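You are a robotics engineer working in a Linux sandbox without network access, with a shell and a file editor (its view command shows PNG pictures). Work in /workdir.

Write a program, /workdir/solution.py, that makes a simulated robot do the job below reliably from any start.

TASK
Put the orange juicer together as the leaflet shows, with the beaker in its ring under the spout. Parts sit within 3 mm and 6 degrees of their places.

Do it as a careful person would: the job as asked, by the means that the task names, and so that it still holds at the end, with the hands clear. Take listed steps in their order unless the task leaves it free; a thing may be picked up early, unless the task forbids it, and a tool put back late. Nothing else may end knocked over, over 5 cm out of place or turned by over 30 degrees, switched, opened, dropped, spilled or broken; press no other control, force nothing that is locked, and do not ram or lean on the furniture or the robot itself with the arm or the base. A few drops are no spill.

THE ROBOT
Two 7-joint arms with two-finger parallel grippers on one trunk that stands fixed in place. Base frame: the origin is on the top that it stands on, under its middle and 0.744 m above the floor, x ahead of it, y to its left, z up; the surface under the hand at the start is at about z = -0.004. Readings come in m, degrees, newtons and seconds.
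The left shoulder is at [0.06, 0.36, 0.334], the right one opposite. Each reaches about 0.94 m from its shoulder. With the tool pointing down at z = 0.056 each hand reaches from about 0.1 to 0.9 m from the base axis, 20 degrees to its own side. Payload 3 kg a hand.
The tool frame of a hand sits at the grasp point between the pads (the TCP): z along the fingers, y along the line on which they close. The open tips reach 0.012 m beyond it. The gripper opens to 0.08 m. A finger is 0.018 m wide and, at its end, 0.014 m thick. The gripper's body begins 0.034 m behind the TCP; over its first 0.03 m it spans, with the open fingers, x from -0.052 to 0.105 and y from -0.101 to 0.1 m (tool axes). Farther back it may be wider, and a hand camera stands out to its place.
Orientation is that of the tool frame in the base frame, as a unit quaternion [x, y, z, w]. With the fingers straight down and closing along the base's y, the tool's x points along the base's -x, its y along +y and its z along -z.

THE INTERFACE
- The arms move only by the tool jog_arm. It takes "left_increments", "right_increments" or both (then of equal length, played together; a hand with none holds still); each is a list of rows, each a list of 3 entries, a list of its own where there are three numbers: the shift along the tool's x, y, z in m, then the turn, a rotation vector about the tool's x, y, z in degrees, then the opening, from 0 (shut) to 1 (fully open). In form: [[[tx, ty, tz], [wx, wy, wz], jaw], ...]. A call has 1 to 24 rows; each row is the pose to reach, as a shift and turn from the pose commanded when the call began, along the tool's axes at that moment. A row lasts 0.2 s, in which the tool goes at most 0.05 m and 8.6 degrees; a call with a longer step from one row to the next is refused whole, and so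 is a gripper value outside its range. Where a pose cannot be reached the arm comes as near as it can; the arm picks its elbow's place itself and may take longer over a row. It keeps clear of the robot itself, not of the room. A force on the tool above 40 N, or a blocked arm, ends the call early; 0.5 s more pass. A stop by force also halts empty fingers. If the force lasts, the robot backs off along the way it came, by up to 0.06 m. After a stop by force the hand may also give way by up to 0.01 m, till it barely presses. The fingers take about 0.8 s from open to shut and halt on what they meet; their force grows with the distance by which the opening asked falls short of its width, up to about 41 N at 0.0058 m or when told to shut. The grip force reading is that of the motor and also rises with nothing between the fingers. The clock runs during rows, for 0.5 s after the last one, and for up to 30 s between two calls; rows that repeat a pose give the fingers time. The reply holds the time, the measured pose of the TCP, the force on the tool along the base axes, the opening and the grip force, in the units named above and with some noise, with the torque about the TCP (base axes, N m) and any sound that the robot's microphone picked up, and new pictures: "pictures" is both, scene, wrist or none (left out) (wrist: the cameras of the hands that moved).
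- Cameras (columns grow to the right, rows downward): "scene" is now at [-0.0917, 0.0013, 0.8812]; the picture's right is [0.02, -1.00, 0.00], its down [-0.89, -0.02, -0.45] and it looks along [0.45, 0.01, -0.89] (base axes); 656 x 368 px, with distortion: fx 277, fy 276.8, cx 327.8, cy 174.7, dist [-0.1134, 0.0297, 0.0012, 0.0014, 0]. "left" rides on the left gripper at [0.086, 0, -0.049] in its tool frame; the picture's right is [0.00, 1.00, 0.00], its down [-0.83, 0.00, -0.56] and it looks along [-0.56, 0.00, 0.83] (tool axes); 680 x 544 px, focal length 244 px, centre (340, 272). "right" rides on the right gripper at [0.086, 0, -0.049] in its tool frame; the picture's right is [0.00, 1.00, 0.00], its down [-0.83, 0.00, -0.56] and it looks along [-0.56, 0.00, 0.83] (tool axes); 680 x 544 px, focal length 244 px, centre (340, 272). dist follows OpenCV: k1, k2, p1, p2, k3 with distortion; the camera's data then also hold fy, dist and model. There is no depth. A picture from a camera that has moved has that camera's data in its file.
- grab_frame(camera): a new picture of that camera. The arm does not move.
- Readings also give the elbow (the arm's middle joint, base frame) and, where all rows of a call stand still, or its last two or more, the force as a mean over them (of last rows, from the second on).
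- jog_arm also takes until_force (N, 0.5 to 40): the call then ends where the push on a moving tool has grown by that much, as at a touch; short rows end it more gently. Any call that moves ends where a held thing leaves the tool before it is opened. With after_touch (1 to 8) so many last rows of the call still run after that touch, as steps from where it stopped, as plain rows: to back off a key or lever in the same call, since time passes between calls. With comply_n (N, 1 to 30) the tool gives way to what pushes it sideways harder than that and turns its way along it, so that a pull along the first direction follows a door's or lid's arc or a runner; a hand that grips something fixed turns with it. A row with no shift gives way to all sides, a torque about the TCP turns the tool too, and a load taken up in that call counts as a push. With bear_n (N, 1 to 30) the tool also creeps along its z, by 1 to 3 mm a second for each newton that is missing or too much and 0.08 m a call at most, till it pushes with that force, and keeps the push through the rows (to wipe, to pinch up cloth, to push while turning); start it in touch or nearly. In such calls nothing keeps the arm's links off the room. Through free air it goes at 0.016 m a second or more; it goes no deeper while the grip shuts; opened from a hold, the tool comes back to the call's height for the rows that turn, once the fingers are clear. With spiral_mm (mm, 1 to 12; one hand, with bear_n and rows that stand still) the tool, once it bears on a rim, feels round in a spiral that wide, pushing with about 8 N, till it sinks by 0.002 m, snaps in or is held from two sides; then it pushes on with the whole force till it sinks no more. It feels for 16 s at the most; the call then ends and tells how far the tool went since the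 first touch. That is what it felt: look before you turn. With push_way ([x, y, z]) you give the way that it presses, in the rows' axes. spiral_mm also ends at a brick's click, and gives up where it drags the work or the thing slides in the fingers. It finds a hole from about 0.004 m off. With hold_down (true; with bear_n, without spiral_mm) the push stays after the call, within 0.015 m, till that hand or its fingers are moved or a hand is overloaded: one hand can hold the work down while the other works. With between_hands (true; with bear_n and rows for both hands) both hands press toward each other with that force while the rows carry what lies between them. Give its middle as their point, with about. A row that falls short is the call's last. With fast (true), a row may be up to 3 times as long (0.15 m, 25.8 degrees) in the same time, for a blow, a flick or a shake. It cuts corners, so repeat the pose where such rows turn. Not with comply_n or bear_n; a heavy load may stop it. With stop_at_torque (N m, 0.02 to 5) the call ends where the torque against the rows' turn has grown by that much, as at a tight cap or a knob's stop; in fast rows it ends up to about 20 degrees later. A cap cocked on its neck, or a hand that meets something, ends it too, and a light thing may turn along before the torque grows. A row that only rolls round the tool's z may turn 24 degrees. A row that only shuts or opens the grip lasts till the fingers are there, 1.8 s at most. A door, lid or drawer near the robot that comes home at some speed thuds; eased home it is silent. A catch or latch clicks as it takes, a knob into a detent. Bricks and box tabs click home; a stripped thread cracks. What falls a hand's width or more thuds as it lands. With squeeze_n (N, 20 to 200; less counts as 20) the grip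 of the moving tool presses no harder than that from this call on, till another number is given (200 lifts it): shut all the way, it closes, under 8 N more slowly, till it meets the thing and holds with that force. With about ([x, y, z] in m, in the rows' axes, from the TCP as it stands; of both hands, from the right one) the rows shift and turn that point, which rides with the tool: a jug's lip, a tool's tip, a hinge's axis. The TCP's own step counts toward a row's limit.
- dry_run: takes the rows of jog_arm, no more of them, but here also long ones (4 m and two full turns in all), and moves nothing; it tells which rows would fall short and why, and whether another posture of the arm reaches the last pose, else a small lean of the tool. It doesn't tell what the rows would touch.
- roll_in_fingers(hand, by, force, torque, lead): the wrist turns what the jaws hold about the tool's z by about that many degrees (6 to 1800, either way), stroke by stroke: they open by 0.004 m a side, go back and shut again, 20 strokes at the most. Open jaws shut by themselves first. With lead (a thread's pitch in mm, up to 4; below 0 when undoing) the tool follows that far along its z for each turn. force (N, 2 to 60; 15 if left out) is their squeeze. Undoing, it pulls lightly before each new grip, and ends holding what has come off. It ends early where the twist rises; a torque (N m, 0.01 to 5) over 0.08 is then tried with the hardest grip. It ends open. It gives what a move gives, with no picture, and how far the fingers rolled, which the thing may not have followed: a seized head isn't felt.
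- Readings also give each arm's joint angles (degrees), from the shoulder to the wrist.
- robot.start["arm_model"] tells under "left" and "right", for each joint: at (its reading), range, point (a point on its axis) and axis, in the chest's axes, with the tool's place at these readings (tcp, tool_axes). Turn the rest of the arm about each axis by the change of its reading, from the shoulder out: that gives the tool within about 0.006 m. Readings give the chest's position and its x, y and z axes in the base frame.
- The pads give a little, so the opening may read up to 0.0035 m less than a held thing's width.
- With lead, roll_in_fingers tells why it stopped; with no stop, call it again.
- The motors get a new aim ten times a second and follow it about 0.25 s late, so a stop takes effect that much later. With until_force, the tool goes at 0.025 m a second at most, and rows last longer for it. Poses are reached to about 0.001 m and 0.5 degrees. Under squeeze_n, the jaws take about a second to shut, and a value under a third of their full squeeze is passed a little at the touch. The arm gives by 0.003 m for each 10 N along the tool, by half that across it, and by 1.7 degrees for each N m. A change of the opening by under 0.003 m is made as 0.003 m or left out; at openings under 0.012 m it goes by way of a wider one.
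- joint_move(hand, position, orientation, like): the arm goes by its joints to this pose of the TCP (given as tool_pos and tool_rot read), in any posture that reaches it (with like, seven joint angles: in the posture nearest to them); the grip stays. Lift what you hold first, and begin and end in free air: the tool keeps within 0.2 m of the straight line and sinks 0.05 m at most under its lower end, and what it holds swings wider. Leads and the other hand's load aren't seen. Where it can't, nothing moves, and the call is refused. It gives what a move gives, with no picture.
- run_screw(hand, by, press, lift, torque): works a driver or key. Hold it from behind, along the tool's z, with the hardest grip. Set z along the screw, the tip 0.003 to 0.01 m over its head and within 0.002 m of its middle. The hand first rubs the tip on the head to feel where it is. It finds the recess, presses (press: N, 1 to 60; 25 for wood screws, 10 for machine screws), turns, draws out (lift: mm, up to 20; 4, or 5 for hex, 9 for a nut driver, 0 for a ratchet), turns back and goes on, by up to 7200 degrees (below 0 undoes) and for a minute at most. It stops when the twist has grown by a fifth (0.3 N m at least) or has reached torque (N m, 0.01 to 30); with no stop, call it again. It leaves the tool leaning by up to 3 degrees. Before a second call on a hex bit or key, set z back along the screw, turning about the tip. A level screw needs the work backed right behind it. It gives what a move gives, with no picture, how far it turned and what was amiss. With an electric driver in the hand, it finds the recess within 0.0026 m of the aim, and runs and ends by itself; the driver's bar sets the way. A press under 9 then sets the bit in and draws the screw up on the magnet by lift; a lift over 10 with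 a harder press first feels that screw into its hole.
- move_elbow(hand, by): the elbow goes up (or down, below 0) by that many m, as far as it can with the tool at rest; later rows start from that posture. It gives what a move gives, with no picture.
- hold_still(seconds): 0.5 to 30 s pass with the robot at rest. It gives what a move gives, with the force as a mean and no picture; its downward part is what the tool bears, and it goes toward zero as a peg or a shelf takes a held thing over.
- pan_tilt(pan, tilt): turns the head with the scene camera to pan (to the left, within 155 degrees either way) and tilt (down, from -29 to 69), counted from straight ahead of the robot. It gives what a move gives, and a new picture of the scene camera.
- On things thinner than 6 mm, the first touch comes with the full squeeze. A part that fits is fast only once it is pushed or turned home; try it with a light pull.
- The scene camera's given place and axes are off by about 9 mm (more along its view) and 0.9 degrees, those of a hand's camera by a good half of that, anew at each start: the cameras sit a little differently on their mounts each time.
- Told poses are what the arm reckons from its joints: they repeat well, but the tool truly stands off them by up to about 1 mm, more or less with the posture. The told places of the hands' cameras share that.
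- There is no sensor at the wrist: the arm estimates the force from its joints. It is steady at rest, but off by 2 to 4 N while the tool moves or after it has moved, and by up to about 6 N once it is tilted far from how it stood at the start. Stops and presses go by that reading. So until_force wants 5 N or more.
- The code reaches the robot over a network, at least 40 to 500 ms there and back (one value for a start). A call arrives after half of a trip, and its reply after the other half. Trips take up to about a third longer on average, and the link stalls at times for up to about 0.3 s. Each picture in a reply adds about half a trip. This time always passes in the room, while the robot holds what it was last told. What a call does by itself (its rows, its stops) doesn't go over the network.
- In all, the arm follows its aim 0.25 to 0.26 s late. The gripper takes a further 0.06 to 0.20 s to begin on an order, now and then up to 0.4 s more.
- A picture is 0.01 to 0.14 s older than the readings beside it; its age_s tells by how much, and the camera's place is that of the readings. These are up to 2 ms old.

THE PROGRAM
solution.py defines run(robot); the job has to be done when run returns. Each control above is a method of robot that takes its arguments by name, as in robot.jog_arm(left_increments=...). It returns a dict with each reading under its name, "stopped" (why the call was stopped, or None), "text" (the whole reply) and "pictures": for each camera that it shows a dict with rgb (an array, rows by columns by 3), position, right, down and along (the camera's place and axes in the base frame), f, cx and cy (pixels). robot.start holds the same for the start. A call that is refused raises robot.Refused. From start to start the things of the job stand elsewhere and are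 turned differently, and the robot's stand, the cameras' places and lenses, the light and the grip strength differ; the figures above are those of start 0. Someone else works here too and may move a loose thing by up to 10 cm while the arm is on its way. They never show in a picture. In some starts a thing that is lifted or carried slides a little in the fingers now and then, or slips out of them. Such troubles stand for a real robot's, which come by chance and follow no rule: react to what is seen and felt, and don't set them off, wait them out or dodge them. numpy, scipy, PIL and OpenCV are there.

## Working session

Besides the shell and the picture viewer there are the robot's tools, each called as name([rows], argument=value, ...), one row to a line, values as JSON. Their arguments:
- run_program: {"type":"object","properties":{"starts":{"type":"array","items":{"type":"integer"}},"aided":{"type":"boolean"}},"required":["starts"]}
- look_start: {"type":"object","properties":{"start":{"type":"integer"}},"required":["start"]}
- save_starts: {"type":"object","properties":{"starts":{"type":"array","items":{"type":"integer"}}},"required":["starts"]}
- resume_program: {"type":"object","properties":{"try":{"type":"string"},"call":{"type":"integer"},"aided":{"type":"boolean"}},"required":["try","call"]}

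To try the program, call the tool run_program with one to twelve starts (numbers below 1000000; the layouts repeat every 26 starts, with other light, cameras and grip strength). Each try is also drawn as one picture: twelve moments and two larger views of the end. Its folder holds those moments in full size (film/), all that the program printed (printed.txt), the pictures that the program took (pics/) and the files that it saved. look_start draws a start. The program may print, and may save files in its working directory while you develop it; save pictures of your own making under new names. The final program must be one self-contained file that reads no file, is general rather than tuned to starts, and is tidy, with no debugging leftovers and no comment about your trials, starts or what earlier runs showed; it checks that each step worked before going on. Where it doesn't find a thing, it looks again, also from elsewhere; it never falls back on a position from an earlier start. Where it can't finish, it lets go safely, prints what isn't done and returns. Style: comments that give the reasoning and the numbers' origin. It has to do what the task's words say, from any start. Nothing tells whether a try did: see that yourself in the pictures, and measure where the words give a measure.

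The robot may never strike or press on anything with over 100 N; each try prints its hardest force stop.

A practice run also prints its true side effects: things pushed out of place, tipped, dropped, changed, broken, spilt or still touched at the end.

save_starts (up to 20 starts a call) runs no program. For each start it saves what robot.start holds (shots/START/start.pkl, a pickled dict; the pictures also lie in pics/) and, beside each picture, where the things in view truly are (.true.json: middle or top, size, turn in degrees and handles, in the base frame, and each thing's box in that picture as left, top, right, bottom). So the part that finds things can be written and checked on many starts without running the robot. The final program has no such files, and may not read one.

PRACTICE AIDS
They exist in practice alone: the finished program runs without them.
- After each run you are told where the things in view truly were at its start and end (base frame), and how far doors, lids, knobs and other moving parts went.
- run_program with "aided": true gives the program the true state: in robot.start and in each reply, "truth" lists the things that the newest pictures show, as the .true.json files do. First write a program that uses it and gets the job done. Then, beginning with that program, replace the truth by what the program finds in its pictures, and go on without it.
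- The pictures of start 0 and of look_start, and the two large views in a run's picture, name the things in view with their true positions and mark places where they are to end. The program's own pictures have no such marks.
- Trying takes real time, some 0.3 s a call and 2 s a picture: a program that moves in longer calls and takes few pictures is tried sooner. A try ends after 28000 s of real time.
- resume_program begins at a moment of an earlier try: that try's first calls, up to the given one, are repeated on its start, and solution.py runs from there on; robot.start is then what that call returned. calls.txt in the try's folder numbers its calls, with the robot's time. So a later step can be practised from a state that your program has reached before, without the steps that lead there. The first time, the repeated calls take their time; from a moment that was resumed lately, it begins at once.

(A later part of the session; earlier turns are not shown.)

```bash
cd /workdir/runs/006_start22; head -60 printed.txt; python3 -c "
import pickle,cv2,numpy as np
L=pickle.load(open('log.pkl','rb'))
for i,p in enumerate(L): print(i,p['cam'],p['tag'],p['position'],[t['centre'] for t in p['truth'] if t['name']=='juicer base'])
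"
```

```text
left want [-54. -43.   0. 154.   0.  68.  -9.] got [-54.7, -42.6, 0.6, 154.4, 0.6, 68.2, -9.5] dq 72.0 dt 2.9 None [-0.4  0.1 -0.5]
time: 2.9
left_tool_pos: [0.2496, 0.6201, 0.3495]
left_tool_rot: [-0.382, 0.924, -0.001, 0.0]
left_force: [-1.9, -0.1, 0.0]
left_wrist_torque: [-0.03, -0.27, 0.1]
left_grip_width: 0.08
left_grasp_force: 0.0
left_joint angles: [-54.7, -42.6, 0.6, 154.4, 0.6, 68.2, -9.5]
left_elbow: [-0.0279, 0.2341, 0.6221]
right_tool_pos: [0.516, -0.3068, 0.3065]
right_tool_rot: [0.0, 1.0, 0.0, 0.0]
right_force: [-0.3, 0.0, 0.2]
right_wrist_torque: [0.08, 0.02, 0.0]
right_grip_width: 0.08
right_grasp_force: 0.1
right_joint angles: [2.1, -13.5, 4.4, 137.5, 1.2, 55.9, 5.7]
right_elbow: [0.0659, -0.3529, 0.6611]
chest position: [0.0, -0.0, 0.334]
chest axes: [[1.0, 0.0001, 0.0], [-0.0001, 1.0, 0.0], [0.0, 0.0, 1.0]]
head pan, tilt: [1.4, 63.7]
{'stopped': None, 'text': "right hand would fall short: row 2, 3, 4 (row 2: the arm would meet the robot's body; short by 0.092 m and 74.0 degrees; no clear posture reaches the last pose from here)", 'right hand would fall short': "row 2, 3, 4 (row 2: the arm would meet the robot's body; short by 0.092 m and 74.0 degrees; no clear posture reaches the last pose from here)", 'truth': [{'name': 'juicer base', 'centre': [0.309, 0.003, 0.057], 'size': [0.132, 0.212, 0.116], 'yaw': -92.0, 'tilt': 0, 'foot_top_z': [-0.001, 0.115]}, {'name': 'juice beaker', 'centre': [0.083, 0.073, 0.036], 'size': [0.058, 0.057, 0.075], 'yaw': -4.0, 'tilt': 0, 'foot_top_z': [-0.001, 0.074]}, {'name': 'drive spindle', 'centre': [0.215, 0.16, 0.039], 'size': [0.012, 0.014, 0.07], 'yaw': -113.0, 'tilt': 0, 'foot_top_z': [0.004, 0.074]}, {'name': 'juicer bowl', 'centre': [0.24, 0.41, 0.021], 'size': [0.137, 0.168, 0.045], 'yaw': 9.0, 'tilt':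 0, 'foot_top_z': [-0.001, 0.044]}, {'name': 'pulp strainer', 'centre': [0.26, -0.313, 0.007], 'size': [0.126, 0.126, 0.016], 'yaw': 5.0, 'tilt': 0, 'foot_top_z': [-0.001, 0.015]}, {'name': 'lemon cone', 'centre': [0.371, 0.18, 0.02], 'size': [0.054, 0.054, 0.043], 'yaw': -54.0, 'tilt': 0, 'foot_top_z': [-0.001, 0.042]}, {'name': 'orange cone', 'centre': [0.19, -0.171, 0.026], 'size': [0.058, 0.058, 0.054], 'yaw': -49.0, 'tilt': 0, 'foot_top_z': [-0.001, 0.053]}, {'name': 'dust cover', 'centre': [0.573, -0.276, 0.043], 'size': [0.138, 0.138, 0.088], 'yaw': -132.0, 'tilt': 0, 'foot_top_z': [-0.001, 0.087]}], 'pictures': {}}
right want [ 38.  -8.  21. 150.   5.  38.  55.] got [37.9, -8.2, 21.2, 150.3, 4.8, 37.5, 55.1] dq 49.0 dt 2.3 None [-0.1  0.7 -0.1]
right want [ 47. -10.   8. 152.   2.  37. -17.] got [42.2, -9.9, 12.8, 152.5, 3.5, 37.0, -17.9] dq 72.0 dt 2.9 None [0.5 0.1 0.3]
right want [-25. -24.  84. 143.  35.  45. 103.] got [-24.5, -23.8, 84.3, 143.0, 34.5, 45.1, 103.4] dq 121.0 dt 4.0 None [ 0.  -0.2  0. ]
right want [  2.  10.  45. 133.  13.  58.  39.] got [3.3, 10.4, 43.6, 132.7, 13.2, 57.8, 38.7] dq 64.0 dt 2.7 None [-0.2 -0.3 -0.3]
right want [ 76. -29.   9. 170. -25.  40. 103.] got [73.3, -29.5, 12.3, 169.8, -22.6, 39.3, 101.9] dq 72.0 dt 3.1 None [0.2 0.2 0.1]
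right want [  42.   -7.   19.  145.    3.   51. -181.] got [46.8, -6.4, 14.6, 144.9, 2.5, 51.4, -180.5] dq 283.0 dt 7.7 None [-0.3  0.4 -0.2]
right want [ 49. -19.  16. 160.  -5.  45. -53.] got [48.3, -19.3, 16.4, 159.6, -4.2, 44.7, -53.3] dq 127.0 dt 4.1 None [ 0.1 -0.   0.4]
right want [ 60.  -7.  23. 150.  -8.  31.  91.] got [54.7, -7.5, 29.3, 149.9, -6.4, 30.7, 89.8] dq 144.0 dt 4.3 None [-0.  -0.4  0.1]
refused right [ 60.   8.  23. 150.  -8.  23.  91.] it found no way there; nothing moved
refused right [-10. -25. 110. 149.  -1.  27. 103.] it found no way there; nothing moved
right want [ 59.   6.  24. 131.  -1.  56.  23.] got [57.3, 6.1, 25.0, 130.6, -1.5, 56.1, 23.6] dq 15.0 dt 1.6 None [ 0.3 -0.3  0.5]
right want [ -18.   -3.   41.  159.  147.   -7. -125.] got [-15.7, -4.0, 41.1, 160.8, 140.4, -5.9, -116.3] dq 148.0 dt 4.1 None [ 0.2 -0.2  0.1]
right want [ -18.   12.   41.  159.  147.  -14. -125.] got [-19.3, 11.5, 43.9, 160.2, 143.6, -13.8, -120.4] dq 15.0 dt 1.3 None [ 0.1  0.2 -0.4]
right want [  12.   19.   21.  152.  148.  -22. -177.] got [7.9, 19.9, 25.9, 152.8, 143.3, -22.5, -171.3] dq 56.0 dt 2.3 None [-0.3 -0.2 -0.3]
refused right [ 93.  18. -40. 162. 150. -14. -37.] it found no way there; nothing moved
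right want [  6.   9.   3. 162.   6.  39.   3.] got [9.2, 8.7, 0.1, 162.3, 7.1, 38.7, 2.4] dq 174.0 dt 5.4 None [-0.4  0.3 -0.3]
right want [  4.  -1.   5. 134.  -2.  40.  11.] got [7.9, -1.3, 1.3, 134.1, -2.4, 40.0, 11.0] dq 28.0 dt 1.6 None [ 0.2 -0.1  0.3]
right want [ 82.   4. -68. 149. -56.  12. 103.] got [77.7, 3.7, -64.3, 149.0, -57.5, 12.5, 104.1] dq 92.0 dt 3.0 None [-0.2  0.2  0.7]
right want [ 83.   5. -69. 149. -55.  12. 103.] got [86.0, 5.8, -72.0, 149.4, -53.9, 11.3, 102.2] dq 15.0 dt 1.5 None [-0.   0.3 -0.5]
right want [-54. -43.   0. 154.   0.  68.  -9.] got [-54.6, -42.5, 0.6, 154.2, 0.6, 68.5, -9.4] dq 69.0 dt 3.1 None [-0.4 -0.3  0.1]
left want [ -24.   12.   93.  141.  -38.   54. -193.] got [-23.7, 15.0, 92.6, 141.2, -41.2, 56.2, -190.6] dq 264.0 dt 7.0 None [0.  0.1 0.1]
refused left [  85.  -68.  -89.  165.  151.   13. -157.] it found no way there; nothing moved
no ik left [0.22794585 0.38912161 0.09107588]
no path left [0.25360934 0.38642794 0.08994379]
left want [ 66.  -2. -78. 167. -11.  44.  -1.] got [61.9, -1.4, -73.1, 166.7, -9.7, 43.9, -1.7] dq 87.0 dt 3.3 None [-0.6  0.5 -0.2]
no path left [0.233524 0.16     0.100228]
left want [  54.  -13.    4.  172.  160.    4. -161.] got [50.1, -13.1, 10.9, 172.2, 157.1, 4.6, -155.4] dq 170.0 dt 5.0 None [-0.2 -0.2  0.4]
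left want [  50.  -28.   11.  172.  157.   12. -155.] got [48.4, -28.3, 14.0, 172.3, 155.8, 12.3, -152.3] dq 15.0 dt 1.6 None [-0.3  0.2 -0.3]
left want [ 77. -13. -15. 161. -17.  48. -13.] got [72.3, -12.2, -10.4, 161.1, -15.8, 47.4, -14.1] dq 192.0 dt 5.4 None [ 0.   0.  -0.1]
left want [ 77.   2. -15. 161. -17.  40. -13.] got [71.3, 2.5, -9.7, 161.0, -18.0, 40.3, -12.4] dq 15.0 dt 1.3 None [ 0.1 -0.3  0.1]
no path left [0.36448519 0.19128399 0.07846848]
blocked goal left [0.371      0.14038275 0.04782281]
blocked goal left [ 0.208524 -0.171     0.080228]
blocked goal left [ 0.18348519 -0.15971601  0.08846848]
no path left [ 0.18348519 -0.18228399  0.08846848]
blocked goal left [ 0.19       -0.21061725  0.05782281]
left want [121.  13. -70. 160.   9.  28. 102.] got [122.9, 14.3, -71.4, 159.9, 12.2, 27.6, 100.1] dq 15.0 dt 1.5 None [-0.4 -0.1 -0.4]
left want [ 24. -58.  -3. 162.  -3.  68.  23.] got [23.2, -57.7, -2.7, 161.8, -1.8, 68.4, 22.3] dq 97.0 dt 3.7 None [-0.1  0.6  0.1]
0 right base [0.1961 0.0039 0.2442] [[0.309, 0.003, 0.057]]
1 right base [ 0.2703 -0.1032  0.2442] [[0.309, 0.003, 0.057]]
2 right base [0.2705 0.1094 0.2445] [[0.309, 0.003, 0.057]]
3 right base [0.2793 0.0037 0.2571] [[0.228, -0.049, 0.057]]
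4 right base [ 0.0335 -0.0478  0.2187] [[0.228, -0.049, 0.057]]
5 right base [0.3052 0.0843 0.2362] [[0.228, -0.049, 0.057]]
6 right base [ 0.2693 -0.121   0.2616] [[0.228, -0.049, 0.057]]
7 right beaker [0.0676 0.0465 0.1653] [[0.228, -0.049, 0.057]]
8 right strainer [ 0.1865 -0.3123  0.1154] [[0.228, -0.049, 0.057]]
9 right strainer [ 0.2345 -0.3562  0.1189] [[0.228, -0.049, 0.057]]
10 right strainer [ 0.2496 -0.3126  0.1287] [[0.228, -0.049, 0.057]]
11 right cover [ 0.4826 -0.2755  0.1813] [[0.228, -0.049, 0.057]]
12 right cover [ 0.4329 -0.1944  0.1269] [[0.228, -0.049, 0.057]]
13 right cover [ 0.5528 -0.3114  0.2041] [[0.228, -0.049, 0.057]]
14 scene scene [-0.0921  0.0017  0.8809] [[0.228, -0.049, 0.057]]
15 left base [ 0.1162 -0.0486  0.2455] [[0.228, -0.049, 0.057]]
16 left base [ 0.1888 -0.1543  0.2447] [[0.228, -0.049, 0.057]]
17 left base [0.1905 0.056  0.2449] [[0.228, -0.049, 0.057]]
18 left base [ 0.2003 -0.0482  0.2574] [[0.228, -0.049, 0.057]]
19 left base [ 0.0338 -0.0486  0.2204] [[0.228, -0.049, 0.057]]
20 left base [0.3046 0.083  0.2372] [[0.228, -0.049, 0.057]]
21 left bowl [0.2303 0.4105 0.1595] [[0.228, -0.049, 0.057]]
22 left drive spindle [0.1596 0.2563 0.1176] [[0.228, -0.049, 0.057]]
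23 left drive spindle [0.1594 0.0634 0.1166] [[0.228, -0.049, 0.057]]
24 left drive spindle [0.2157 0.1764 0.1587] [[0.228, -0.049, 0.057]]
25 left lemon cone [0.3047 0.1805 0.1192] [[0.228, -0.049, 0.057]]
26 left lemon cone [0.3153 0.0838 0.0869] [[0.228, -0.049, 0.057]]
27 right hand [ 0.3495 -0.1495  0.3576] [[0.228, -0.049, 0.057]]
28 right hand [ 0.3495 -0.1495  0.3576] [[0.228, -0.049, 0.057]]
29 right pole [ 0.3001 -0.2534  0.3733] [[0.228, -0.049, 0.057]]
30 right armbase [ 0.2193 -0.0794  0.3257] [[0.228, -0.049, 0.057]]
```

```bash
cd /workdir/dev; cat > mont.py <<'EOF'
import pickle,cv2,numpy as np,sys
L=pickle.load(open(sys.argv[1],'rb')); ix=[int(a) for a in sys.argv[2:]]
ims=[]
for i in ix:
    im=L[i]['rgb'][...,::-1]
    if im.shape[0]!=544: im=cv2.copyMakeBorder(im,0,544-im.shape[0],0,680-im.shape[1],0)
    im=np.ascontiguousarray(((im/255.)**0.7*255).astype(np.uint8)); cv2.putText(im,str(i),(5,20),0,0.7,(0,255,255),2); ims.append(im)
while len(ims)%3: ims.append(ims[0]*0)
cv2.imwrite('/tmp/m.png',np.vstack([np.hstack(ims[i:i+3]) for i in range(0,len(ims),3)]))
EOF
python3 mont.py ../runs/006_start22/log.pkl 8 9 10 27 28 29 30 4 5
```

```text
(no output)
```

View /tmp/m.png

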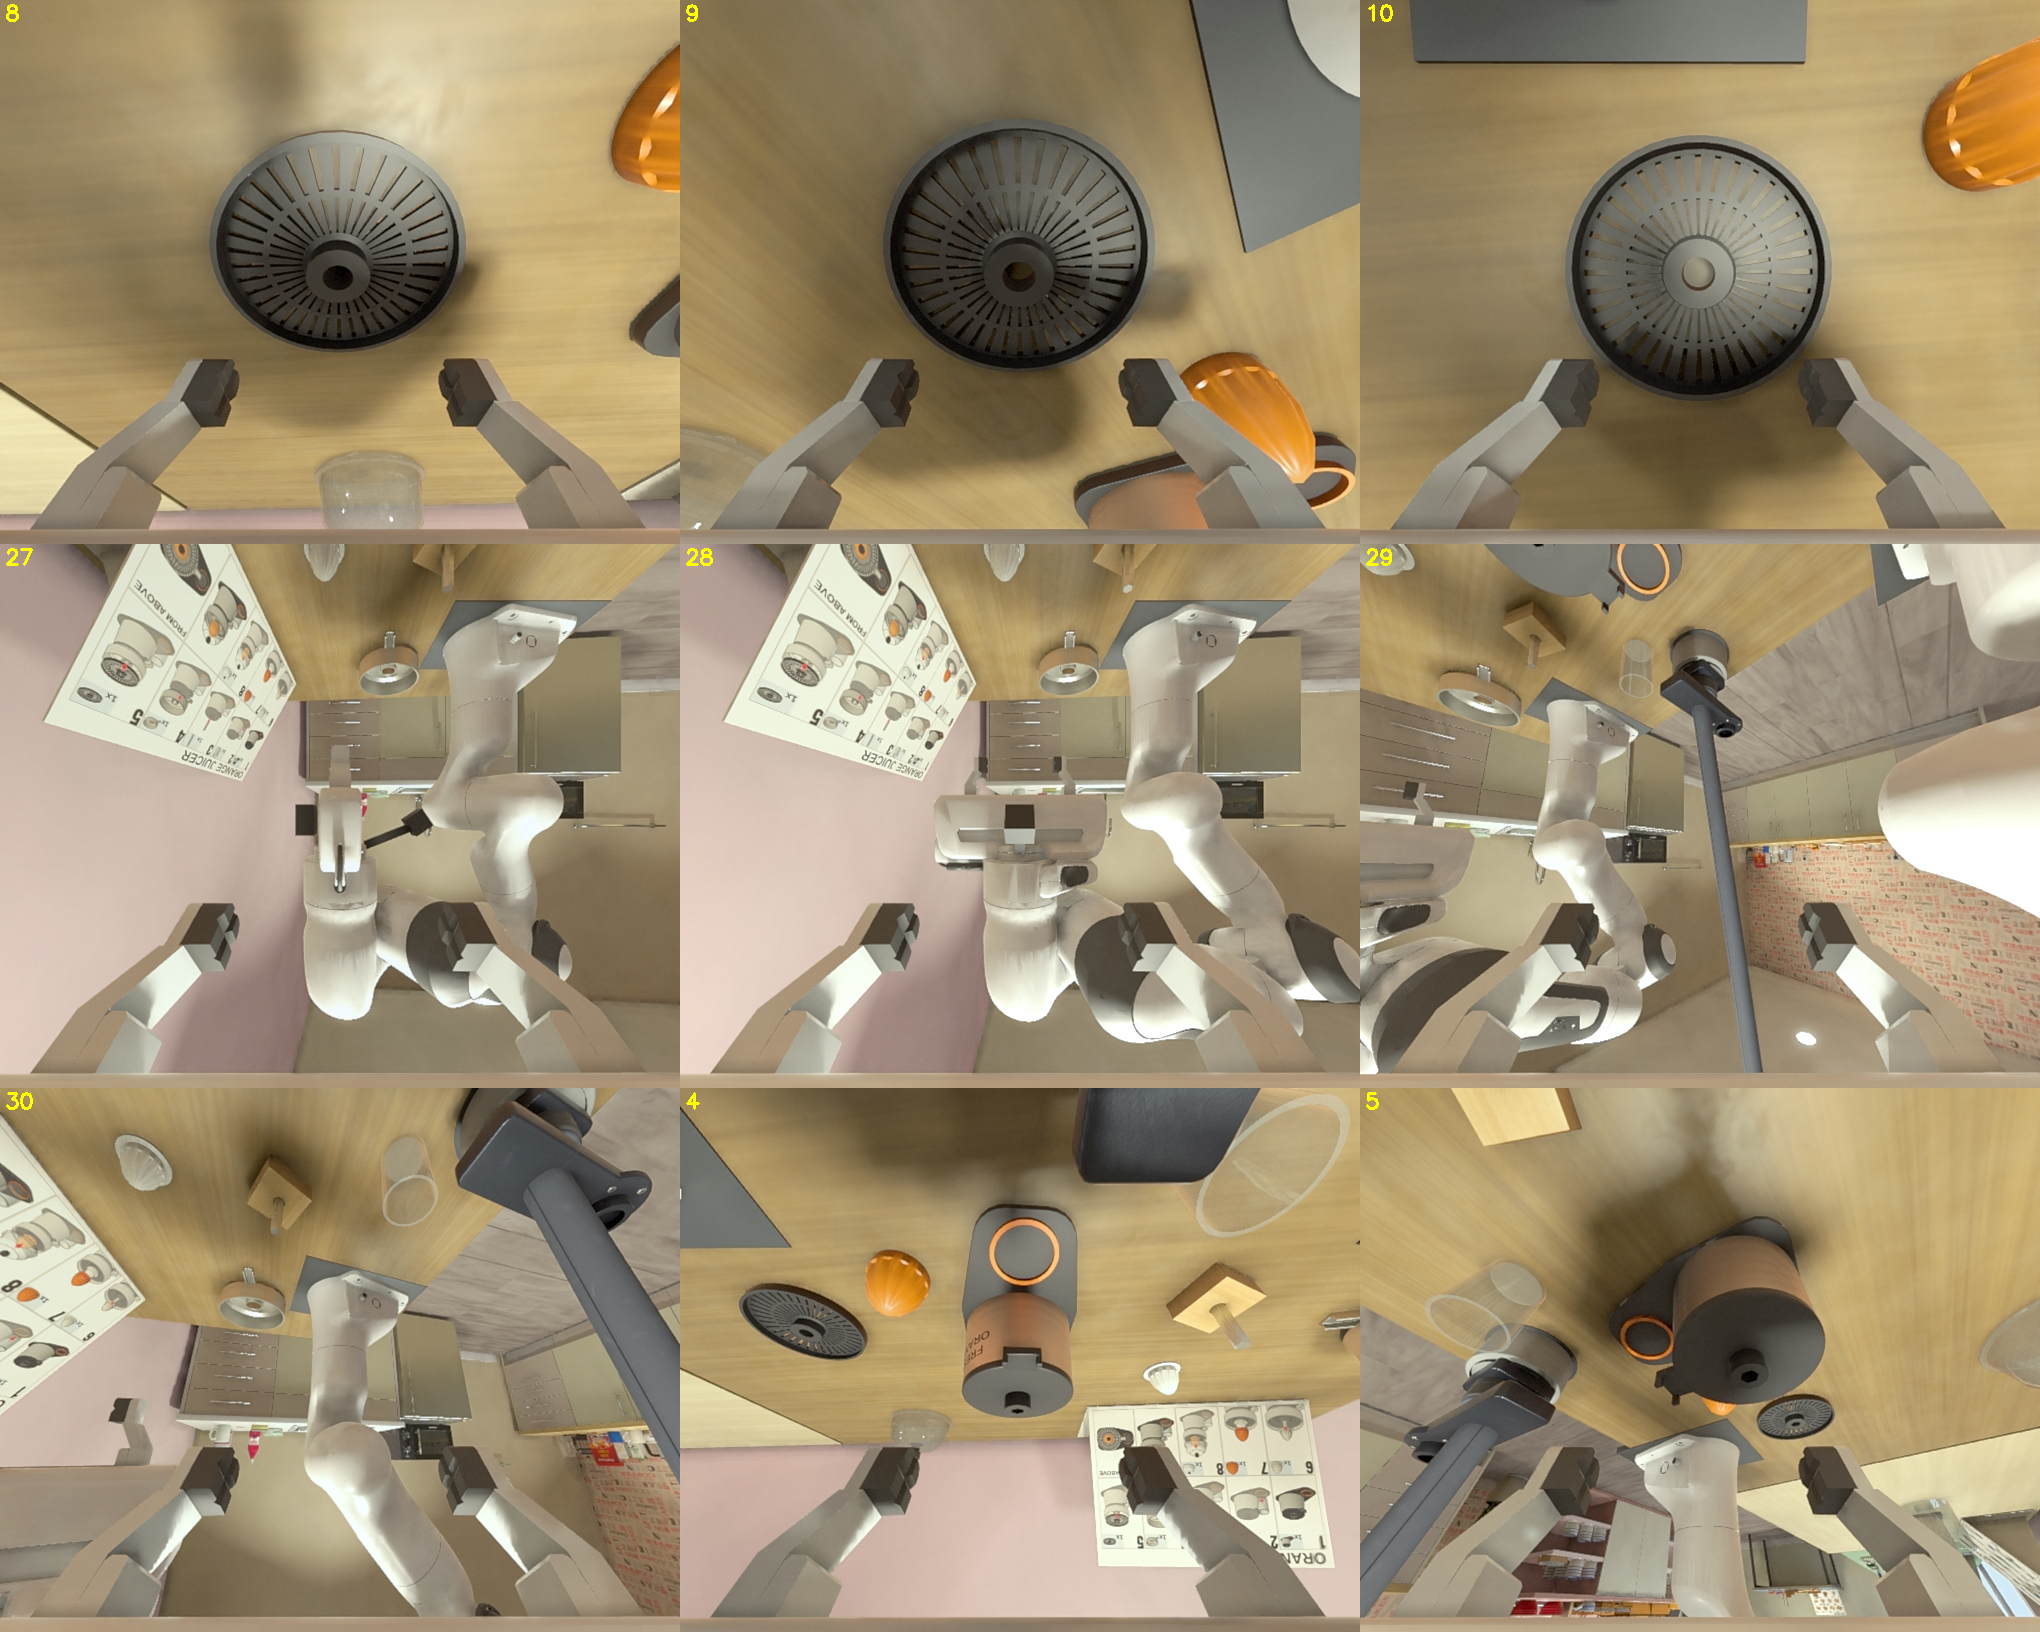

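```bash
cd /workdir/dev; cat > meas.py <<'EOF'
import numpy as np, cv2, pickle
from scipy.spatial.transform import Rotation as Rot
from scipy.optimize import least_squares
np.set_printoptions(precision=2,suppress=True,linewidth=200)
def Rz(d): return Rot.from_euler('z',d,degrees=True).as_matrix()
def cam(p,corr=None):
    R=np.array([p['right'],p['down'],p['along']]).T; u,_,v=np.linalg.svd(R); R=u@v; c=np.array(p['position'])
    if corr is not None: c=c+R@corr[:3]/1000; R=R@Rot.from_rotvec(corr[3:6],degrees=True).as_matrix()
    return c,R
OFF=0.5
def proj(p,P,corr=None):
    c,R=cam(p,corr); X=(P-c)@R; x=X[...,:2]/X[...,2:]
    f=p['f']*(1+(corr[6]/100 if corr is not None and len(corr)>6 else 0))
    if 'dist' in p:
        k=p['dist']; r2=(x*x).sum(-1,keepdims=True); a,b=x[...,:1],x[...,1:]
        x=x*(1+k[0]*r2+k[1]*r2*r2)+np.concatenate([2*k[2]*a*b+k[3]*(r2+2*a*a),k[2]*(r2+2*b*b)+2*k[3]*a*b],-1)
    if corr is not None and len(corr)>7: x=x*(1+corr[7]/100*(x*x).sum(-1,keepdims=True))
    return x*f+[p['cx']-OFF,p['cy']-OFF]
def rect(p,o,ex,ey,half=(0.1,0.1),mm=0.4,corr=None,gamma=0.7):
    a=np.arange(-half[0],half[0],mm/1000); b=np.arange(half[1],-half[1],-mm/1000)
    P=np.array(o)+a[None,:,None]*np.array(ex)+b[:,None,None]*np.array(ey); u=proj(p,P,corr).astype(np.float32)
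    im=cv2.remap(p['rgb'][...,::-1].copy(),u[...,0],u[...,1],cv2.INTER_CUBIC); im=((im/255.)**gamma*255).astype(np.uint8)
    for k in range(-30,31):
        x=int(round((k*0.01+half[0])*1000/mm)); y=int(round((half[1]-k*0.01)*1000/mm))
        for l in range(-30,31):
            y=int(round((half[1]-l*0.01)*1000/mm))
            if 0<=x<im.shape[1] and 0<=y<im.shape[0]: cv2.circle(im,(x,y),2 if k%5==0 and l%5==0 else 0,(0,255,255) if k and l else (255,255,0),-1)
    return im
def show(ims,n=3,fn='/tmp/m.png'):
    ims=list(ims)
    while len(ims)%n: ims.append(ims[0]*0)
    cv2.imwrite(fn,np.vstack([np.hstack(ims[i:i+n]) for i in range(0,len(ims),n)]))
def sift_cal(pics,verbose=True,npar=6):
    s=cv2.SIFT_create(3000,contrastThreshold=0.015); F=[]
    for p in pics:
        m=np.full((544,680),255,np.uint8); m[500:]=0; m[345:,:260]=0; m[345:,420:]=0
        F.append(s.detectAndCompute(cv2.cvtColor(p['rgb'],cv2.COLOR_RGB2GRAY),m))
    M=[]
    for i in range(len(pics)):
        for j in range(i):
            ms=[a for a,b in cv2.BFMatcher().knnMatch(F[i][1],F[j][1],k=2) if a.distance<0.7*b.distance]
            if ms: M.append((i,j,np.array([F[i][0][a.queryIdx].pt for a in ms])-0.25,np.array([F[j][0][a.trainIdx].pt for a in ms])-0.25))
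    def ray(p,u,x):
        c,R=cam(p,x); f=p['f']*(1+(x[6]/100 if len(x)>6 else 0)); d=(u-[p['cx']-OFF,p['cy']-OFF])/f
        if len(x)>7: d=d*(1-x[7]/100*(d*d).sum(1,keepdims=True))
        d=np.c_[d,np.ones(len(u))]@R.T; return c,d/np.linalg.norm(d,axis=1)[:,None]
    def res(x):
        r=[]
        for i,j,a,b in M:
            c,d=ray(pics[i],a,x); e,g=ray(pics[j],b,x); t=(e-c)/np.linalg.norm(e-c)
            n1=np.cross(t,d); n2=np.cross(t,g); r.append(244*(n1*g).sum(1)/np.sqrt((n1*n1).sum(1)+(n2*n2).sum(1)))
        return np.concatenate(r)
    x=np.zeros(npar)
    for fs in (4,2,1,0.4): o=least_squares(res,x,loss='cauchy',f_scale=fs); x=o.x
    r=res(x)
    if verbose: print(len(r),(np.abs(r)<1).sum(),np.median(np.abs(r)),x,np.sqrt(np.diag(np.linalg.inv(o.jac.T@o.jac)))*0.3)
    return x
EOF
cat > t2.py <<'EOF'
from meas import *
L=pickle.load(open('/workdir/runs/006_start22/log.pkl','rb'))
C={}
for h in ('left','right'):
    for n in (8,7,6):
        C[h]=sift_cal([p for p in L[3:] if p['cam']==h and p['tag'] not in('hand',)],npar=n)
pickle.dump(C,open('c22.pkl','wb'))
EOF
time python3 t2.py
```

```text
418 80 13.067360599344681 [  2.91 -10.76  -6.98  -0.95  -0.54   0.42   5.37  -1.09] [0.24 0.27 0.58 0.06 0.05 0.06 0.25 0.28]
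418 86 12.865210719765635 [ -0.62  -5.74 -15.32  -0.68  -0.21   0.49   6.84] [0.32 0.41 0.92 0.08 0.06 0.06 0.31]
418 89 13.515244016098487 [-2.92 -6.77  7.16  0.53  0.24  0.14] [0.14 0.14 0.45 0.06 0.05 0.05]
927 60 46.296415252785124 [ 23.58  -0.94 -33.42  -2.    -1.9   -0.86   7.58  -3.31] [0.12 0.16 0.22 0.03 0.04 0.04 0.19 0.22]
927 64 45.519352358235935 [ 21.56  -8.96 -30.93  -2.11  -2.68   0.12   7.44] [0.14 0.27 0.24 0.05 0.04 0.06 0.12]
927 51 47.74758936217602 [ 26.79  -4.54 -16.66  -0.77  -4.26   0.13] [0.12 0.26 0.35 0.03 0.04 0.04]
real	0m25.959s
user	0m27.210s
sys	0m0.486s
```

```bash
cd /workdir/dev; cat > t3.py <<'EOF'
from meas import *
L=pickle.load(open('/workdir/runs/006_start22/log.pkl','rb'))
R=Rz(-94); o=np.array([0.228,-0.049,-0.001])+R@[0,0.04,0]
ims=[rect(L[i],o+[0,0,z]+R@[0,-0.04,0],R[:,0],R[:,1],(0.08,0.12),0.45) for i,z in ((19,0.005),(17,0.005),(20,0.005),(18,0.1),(19,0.1))]
show(ims,5)
EOF
python3 t3.py
```

```text
(no output)
```

View /tmp/m.png

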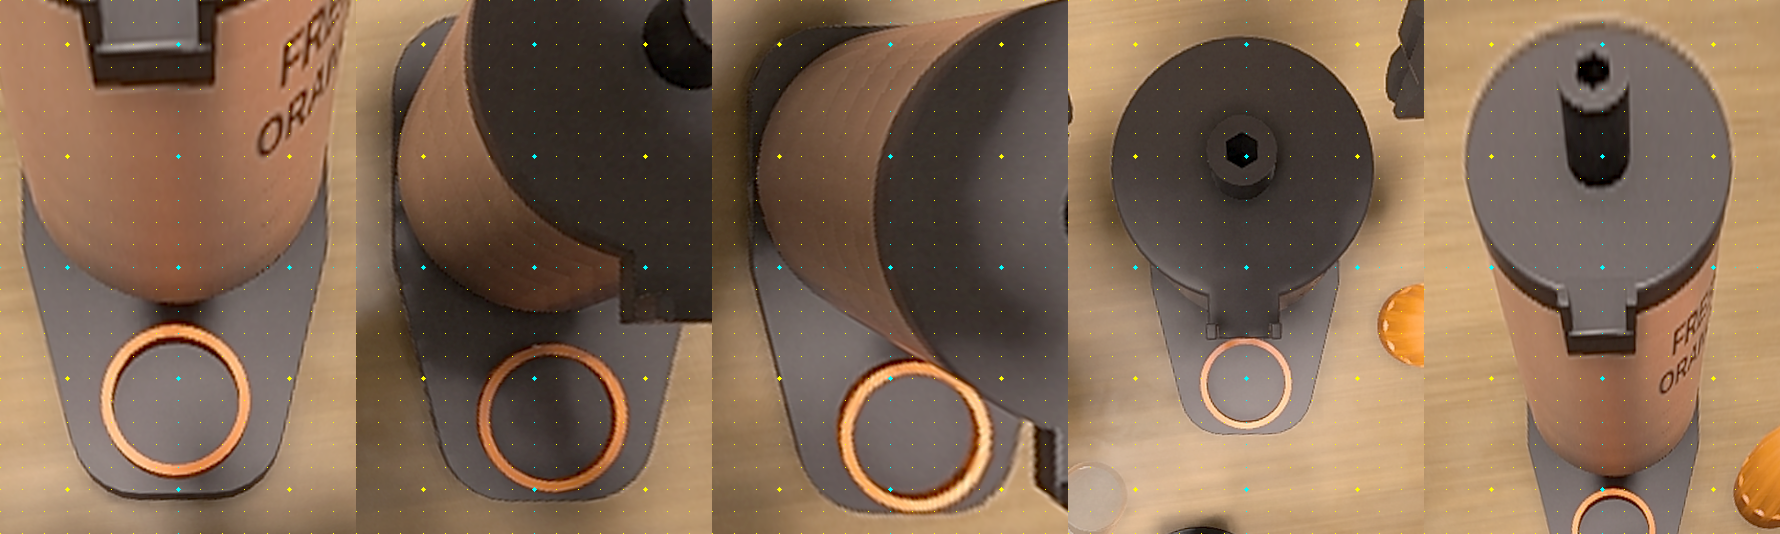

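```bash
cd /workdir/dev; cat > pfit.py <<'EOF'
from meas import *
def circ(r,z,cx=0,cy=0,n=72,a0=0,a1=360):
    a=np.radians(np.linspace(a0,a1,n,endpoint=False)); return np.c_[cx+r*np.cos(a),cy+r*np.sin(a),np.full(n,z)],np.c_[-np.sin(a),np.cos(a),0*a]
def seg(a,b,n=8):
    a,b=np.array(a,float),np.array(b,float); t=np.linspace(0.12,0.88,n)[:,None]; return a+t*(b-a),np.tile((b-a)/np.linalg.norm(b-a),(n,1))
def cat(l): return np.vstack([a[0] for a in l]),np.vstack([a[1] for a in l])
def poly(pts,n=5): return cat([seg(pts[i],pts[(i+1)%len(pts)],n) for i in range(len(pts))])
def hexa(af,z,n=4,rot=0): a=np.radians(30+rot+60*np.arange(6)); return poly(np.c_[af/3**.5*np.cos(a),af/3**.5*np.sin(a),0*a+z],n)
def sil(z,r,C,n=10):
    zz=np.linspace(z[0],z[-1],n+2)[1:-1]; rr=np.interp(zz,z,r); s=(np.interp(zz+1e-4,z,r)-np.interp(zz-1e-4,z,r))/2e-4
    d=np.arccos(np.clip((rr+s*(C[2]-zz))/np.hypot(*C[:2]),-1,1)); ph=np.arctan2(C[1],C[0]); o=[]
    for k in(1,-1):
        a=ph+k*d; o.append((np.c_[rr*np.cos(a),rr*np.sin(a),zz],np.c_[-np.sin(a),np.cos(a),0*a]*0.3*k+np.c_[s*np.cos(a),s*np.sin(a),1+0*a]))
    return cat(o)
def hidden(P,C,discs,win=None):
    h=np.zeros(len(P),bool)
    for z,r in discs:
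        t=(z-P[:,2])/(C[2]-P[:,2]); X=P[:,:2]+t[:,None]*(C[:2]-P[:,:2]); h|=(z>P[:,2]+1e-4)&(np.hypot(*X.T)<r)
    return h
def through(P,C,z,r):
    t=(z-P[:,2])/(C[2]-P[:,2]); X=P[:,:2]+t[:,None]*(C[:2]-P[:,:2]); return np.hypot(*X.T)<r
def facing(P,C,c=(0,0)): return ((P[:,:2]-c)*(C[:2]-P[:,:2])).sum(1)>0
def img(p):
    if '_f' not in p: p['_f']=cv2.GaussianBlur(p['rgb'].astype(np.float32),(0,0),0.6)
    return p['_f']
def fingermask(u): return (u[:,0]>3)&(u[:,0]<676)&(u[:,1]>3)&(u[:,1]<495)&~((u[:,1]>345)&(np.abs(u[:,0]-340)>80)&(np.abs(u[:,0]-340)<180+(u[:,1]-345)))
def search(p,u,n,w,sign=None):
    s=np.arange(-w-1,w+1.01,0.25); t=np.c_[-n[:,1],n[:,0]]; v=0
    for k in(-1,0,1):
        g=(u[:,None]+s[None,:,None]*n[:,None]+k*t[:,None]).astype(np.float32); v=v+cv2.remap(img(p),g[...,0],g[...,1],cv2.INTER_CUBIC)/3
    d=(v[:,4:]-v[:,:-4]); s=s[2:-2]
    m=np.linalg.norm(d,axis=2) if sign is None else np.maximum(d@np.array(sign,float),0)
    pk=(m[:,1:-1]>m[:,:-2])&(m[:,1:-1]>=m[:,2:]); sc=np.where(pk,np.sqrt(m[:,1:-1])*np.exp(-0.5*(s[1:-1]/(0.7*w))**2),0)
    i=sc.argmax(1)+1; r=np.arange(len(u)); a,b,c=m[r,i-1],m[r,i],m[r,i+1]
    return s[i]+0.25*0.5*(a-c)/np.minimum(a-2*b+c,-1e-6),np.where(sc.max(1)>0,b,0)
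def fit(items,par,free,ws=(8,5,3,2,1.5,1.5),prior={},verbose=True):
    """items: (pic, model(par,C)->[(name,P,T,vis,sign)], pose key, cam key). par in mm/deg."""
    par={k:np.array(v,float) for k,v in par.items()}
    def pack(): return np.concatenate([par[k].ravel() for k in free])
    def unpack(x):
        i=0
        for k in free: n=par[k].size; par[k]=x[i:i+n].reshape(par[k].shape); i+=n
    def curves(it):
        p,model,pk,ck=it; ps=par[pk]; R=Rz(ps[3]); o=ps[:3]
        if len(ps)>4: R=Rot.from_rotvec([ps[4],ps[5],0],degrees=True).as_matrix()@R
        c=cam(p,par[ck])[0]*1000; out=[]
        for name,P,T,vis,sign in model(par,(c-o)@R):
            W=(P@R.T+o)/1000; u=proj(p,W,par[ck]); t=proj(p,W+T@R.T*1e-4,par[ck])-u; t/=np.linalg.norm(t,axis=1)[:,None]
            out.append((name,u,np.c_[-t[:,1],t[:,0]],vis&fingermask(u),sign))
        return out
    for w in ws:
        obs=[]
        for it in items:
            o=[]
            for name,u,n,vis,sign in curves(it):
                d,m=search(it[0],u,n,w,sign); o.append((u+d[:,None]*n,n,vis*(m>3)*np.minimum(m/15,1)**.5))
            obs.append(o)
        def res(x,split=False):
            unpack(x); r=[((((c[1]-o[0])*o[1]).sum(1)*o[2])[o[2]>0],c[0],k) for k,(it,ob) in enumerate(zip(items,obs)) for c,o in zip(curves(it),ob)]
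            if split: return r
            return np.concatenate([a[0] for a in r]+[((par[k]-np.array(m))/np.array(s)).ravel()*0.3 for k,(m,s) in prior.items()])
        x0=pack(); o=least_squares(lambda d:res(x0+d),0*x0,loss='cauchy',f_scale=max(0.3,w/5),max_nfev=8,diff_step=None,x_scale=1.0); x=x0+o.x; unpack(x)
    if verbose:
        sd=np.sqrt(np.diag(np.linalg.pinv(o.jac.T@o.jac)))*0.3; i=0
        for k in free: n=par[k].size; print(k,par[k].round(2),'+-',sd[i:i+n].round(2)); i+=n
        r=res(x,True)
        print({nm:(len(v:=np.concatenate([a[0] for a in r if a[1]==nm])),round(float(np.median(np.abs(v))),2) if len(v) else None) for nm in dict.fromkeys(a[1] for a in r)})
        print([round(float(np.median(np.abs(np.concatenate([a[0] for a in r if a[2]==k]+[[0]])))),2) for k in range(len(items))])
    ims=[]
    for it in items:
        cs=curves(it); U=np.vstack([c[1][c[3]] for c in cs]+[[[340,272]]][:int(not any(c[3].any() for c in cs))]); c0=(U.min(0)+U.max(0))/2; s=min(440/np.ptp(U,axis=0).max(),6)
        M=np.array([[s,0,250-s*c0[0]],[0,s,250-s*c0[1]]]); im=cv2.warpAffine(it[0]['rgb'][...,::-1].copy(),M,(500,500),flags=cv2.INTER_CUBIC); im=((im/255.)**0.65*255).astype(np.uint8)
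        for u in U: cv2.circle(im,tuple(np.round((u*s+M[:,2])*8).astype(int)),8,(0,255,0),-1,cv2.LINE_AA,3)
        ims.append(im)
    return par,ims
EOF
cat > t4.py <<'EOF'
from pfit import *
L=pickle.load(open('/workdir/runs/006_start22/log.pkl','rb'))
def base(g,C,full=True):
    body=[(z,r) for z,r in zip(np.linspace(6,g['zd'],10),np.linspace(64,57,10))]+[(g['zd'],g['rd'])]
    o=[]
    def add(n,c,vis=None,sign=None): o.append((n,c[0],c[1],np.ones(len(c[0]),bool) if vis is None else vis,sign))
    fork=lambda P:through(P+[0,68,0],C+[0,68,0],100,22)
    c=circ(g['ro'],g['zr'],0,-g['dr']); add('ro',c,~hidden(c[0],C,body)&~fork(c[0])&~facing(c[0],C,(0,-g['dr'])))
    c=circ(g['ri'],g['zr'],0,-g['dr']); add('ri',c,~hidden(c[0],C,body)&~fork(c[0])&facing(c[0],C,(0,-g['dr'])))
    c=circ(g['rd'],g['zd'],a0=-65,a1=245,n=100); add('disc',c,~facing(c[0],C))
    if full:
        c=circ(g['rb'],116,n=40); add('boss',c)
        add('hex',hexa(g['af'],116))
        c=circ(g['ro'],g['zp'],0,-g['dr']); add('rof',c,~hidden(c[0],C,body)&~fork(c[0])&facing(c[0],C,(0,-g['dr'])))
        c=circ(g['ri'],g['zp'],0,-g['dr']); add('rif',c,~hidden(c[0],C,body)&~fork(c[0])&~facing(c[0],C,(0,-g['dr'])))
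        c=circ(g['rb'],g['zt'],n=40); add('bossf',c,facing(c[0],C))
    return o
R=Rz(-94); o=np.array([228,-49,-1])+R@[0,40,0]
R=Rz(-92); o2=np.array([309,3,-1])+R@[0,40,0]
par=dict(A=[*o,-94],B=[*o2,-92],left=np.zeros(6),right=np.zeros(6),ro=33,ri=28,zr=9,dr=106,rd=58,zd=99,rb=14,af=13,zp=6,zt=100)
def items(m): return [(L[i],m,'B' if i<3 else 'A',L[i]['cam']) for i in [0,1,2,3,4,5,6,15,16,17,18,19,20]]
par,ims=fit(items(lambda g,C:base(g,C,False)),par,['left','right'],ws=(16,12,8))
par,ims=fit(items(lambda g,C:base(g,C,False)),par,['left','right','A','B','ro','ri','dr','rd','zd'],ws=(6,4,3))
par,ims=fit(items(base),par,list(par),ws=(4,3,2,1.5),prior={'zp':(6,0.01)})
pickle.dump(par,open('c22.pkl','wb'))
show([ims[i] for i in (0,3,4,6,7,9,10,12)],4)
EOF
time python3 t4.py
```

```text
left [ 0.45 -1.2   4.51  0.48 -0.4   0.47] +- [0.15 0.15 0.04 0.03 0.04 0.02]
right [ 0.32  1.44  3.08  0.26 -0.1   0.42] +- [0.09 0.09 0.03 0.02 0.02 0.02]
{'ro': (520, 1.23), 'ri': (310, 1.13), 'disc': (945, 0.38)}
[0.46, 0.58, 0.55, 0.82, 0.35, 0.43, 0.59, 0.43, 0.55, 0.63, 0.59, 0.59, 0.49]
left [-0.45 -1.34 -0.11  0.08 -0.15  0.52] +- [0.19 0.18 0.23 0.04 0.05 0.04]
right [-0.12  2.08 -1.59  0.   -0.07  0.67] +- [0.13 0.12 0.23 0.03 0.03 0.04]
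A [268.94 -51.96   3.32 -94.28] +- [0.03 0.03 0.12 0.04]
B [349.5    0.65   3.54 -92.79] +- [0.05 0.06 0.14 0.06]
ro 31.58 +- [0.05]
ri 28.36 +- [0.04]
dr 107.76 +- [0.07]
rd 58.39 +- [0.04]
zd 97.93 +- [0.13]
{'ro': (524, 0.61), 'ri': (322, 0.59), 'disc': (943, 0.19)}
[0.28, 0.34, 0.33, 0.2, 0.21, 0.36, 0.19, 0.17, 0.8, 0.48, 0.5, 0.23, 0.37]
A [268.47 -51.89  -1.61 -93.6 ] +- [0.02 0.02 0.07 0.03]
B [349.15   1.38  -1.45 -91.95] +- [0.03 0.04 0.09 0.03]
left [-0.99 -0.95  3.57  0.67 -0.08  0.1 ] +- [0.12 0.09 0.12 0.02 0.03 0.03]
right [-0.19  0.74  2.83  0.18  0.04  0.04] +- [0.08 0.06 0.12 0.02 0.02 0.02]
ro 31.12 +- [0.02]
ri 26.96 +- [0.02]
zr 15.02 +- [0.07]
dr 108.91 +- [0.05]
rd 58.11 +- [0.03]
zd 99.09 +- [0.05]
rb 13.75 +- [0.02]
af 12.14 +- [0.05]
zp 14.55 +- [0.07]
zt 100.4 +- [0.06]
{'ro': (530, 0.13), 'ri': (327, 0.16), 'disc': (946, 0.15), 'boss': (440, 0.16), 'hex': (312, 0.17), 'rof': (303, 0.13), 'rif': (519, 0.14), 'bossf': (240, 0.18)}
[0.15, 0.1, 0.13, 0.12, 0.31, 0.18, 0.15, 0.08, 0.2, 0.25, 0.2, 0.11, 0.08]
real	0m27.961s
user	0m33.822s
sys	0m0.240s
```

View /tmp/m.png

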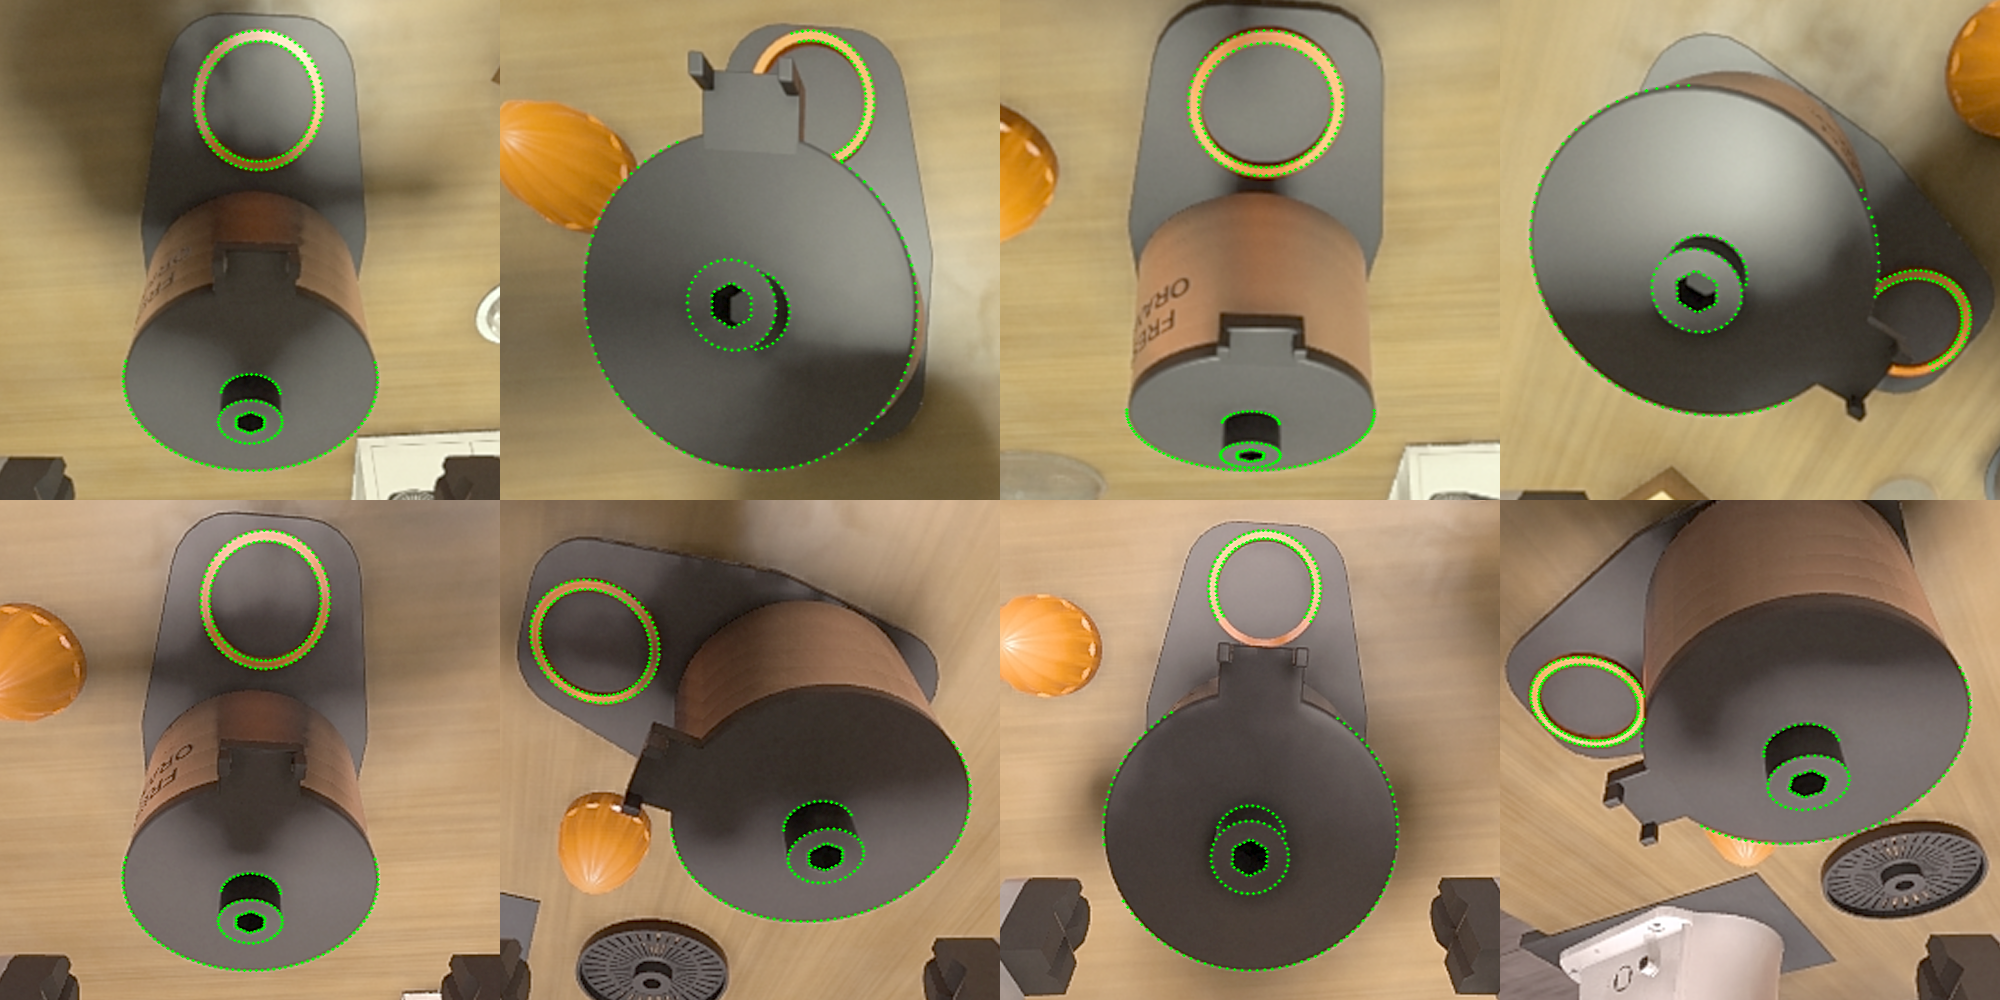

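```bash
cd /workdir/dev; cat > t5.py <<'EOF'
from pfit import *
L=pickle.load(open('/workdir/runs/006_start22/log.pkl','rb')); par=pickle.load(open('c22.pkl','rb'))
def side(i,xy,half,mm,zc):
    p=L[i]; k=par[p['cam']]; c=cam(p,k)[0]; d=np.array([*xy,0])-c; d[2]=0; d/=np.linalg.norm(d)
    return rect(p,[*xy,-0.0012+zc],[d[1],-d[0],0],[0,0,1],half,mm,k)
def top(i,xy,z,half,mm):
    p=L[i]; return rect(p,[*xy,z-0.0012],[1,0,0],[0,1,0],(half,half),mm,par[p['cam']])
show([side(12,(.573,-.276),(.08,.08),.32,.05),top(13,(.573,-.276),0.0,.08,.32),top(21,(.24,.41),.045,.11,.44),top(10,(.26,-.313),.016,.08,.32),
      side(26,(.371,.18),(.04,.04),.16,.02),side(22,(.215,.16),(.05,.05),.2,.04),side(9,(.19,-.171),(.04,.04),.16,.03),side(20,(.083,.073),(.05,.05),.2,.04)],4)
EOF
python3 t5.py
```

```text
(no output)
```

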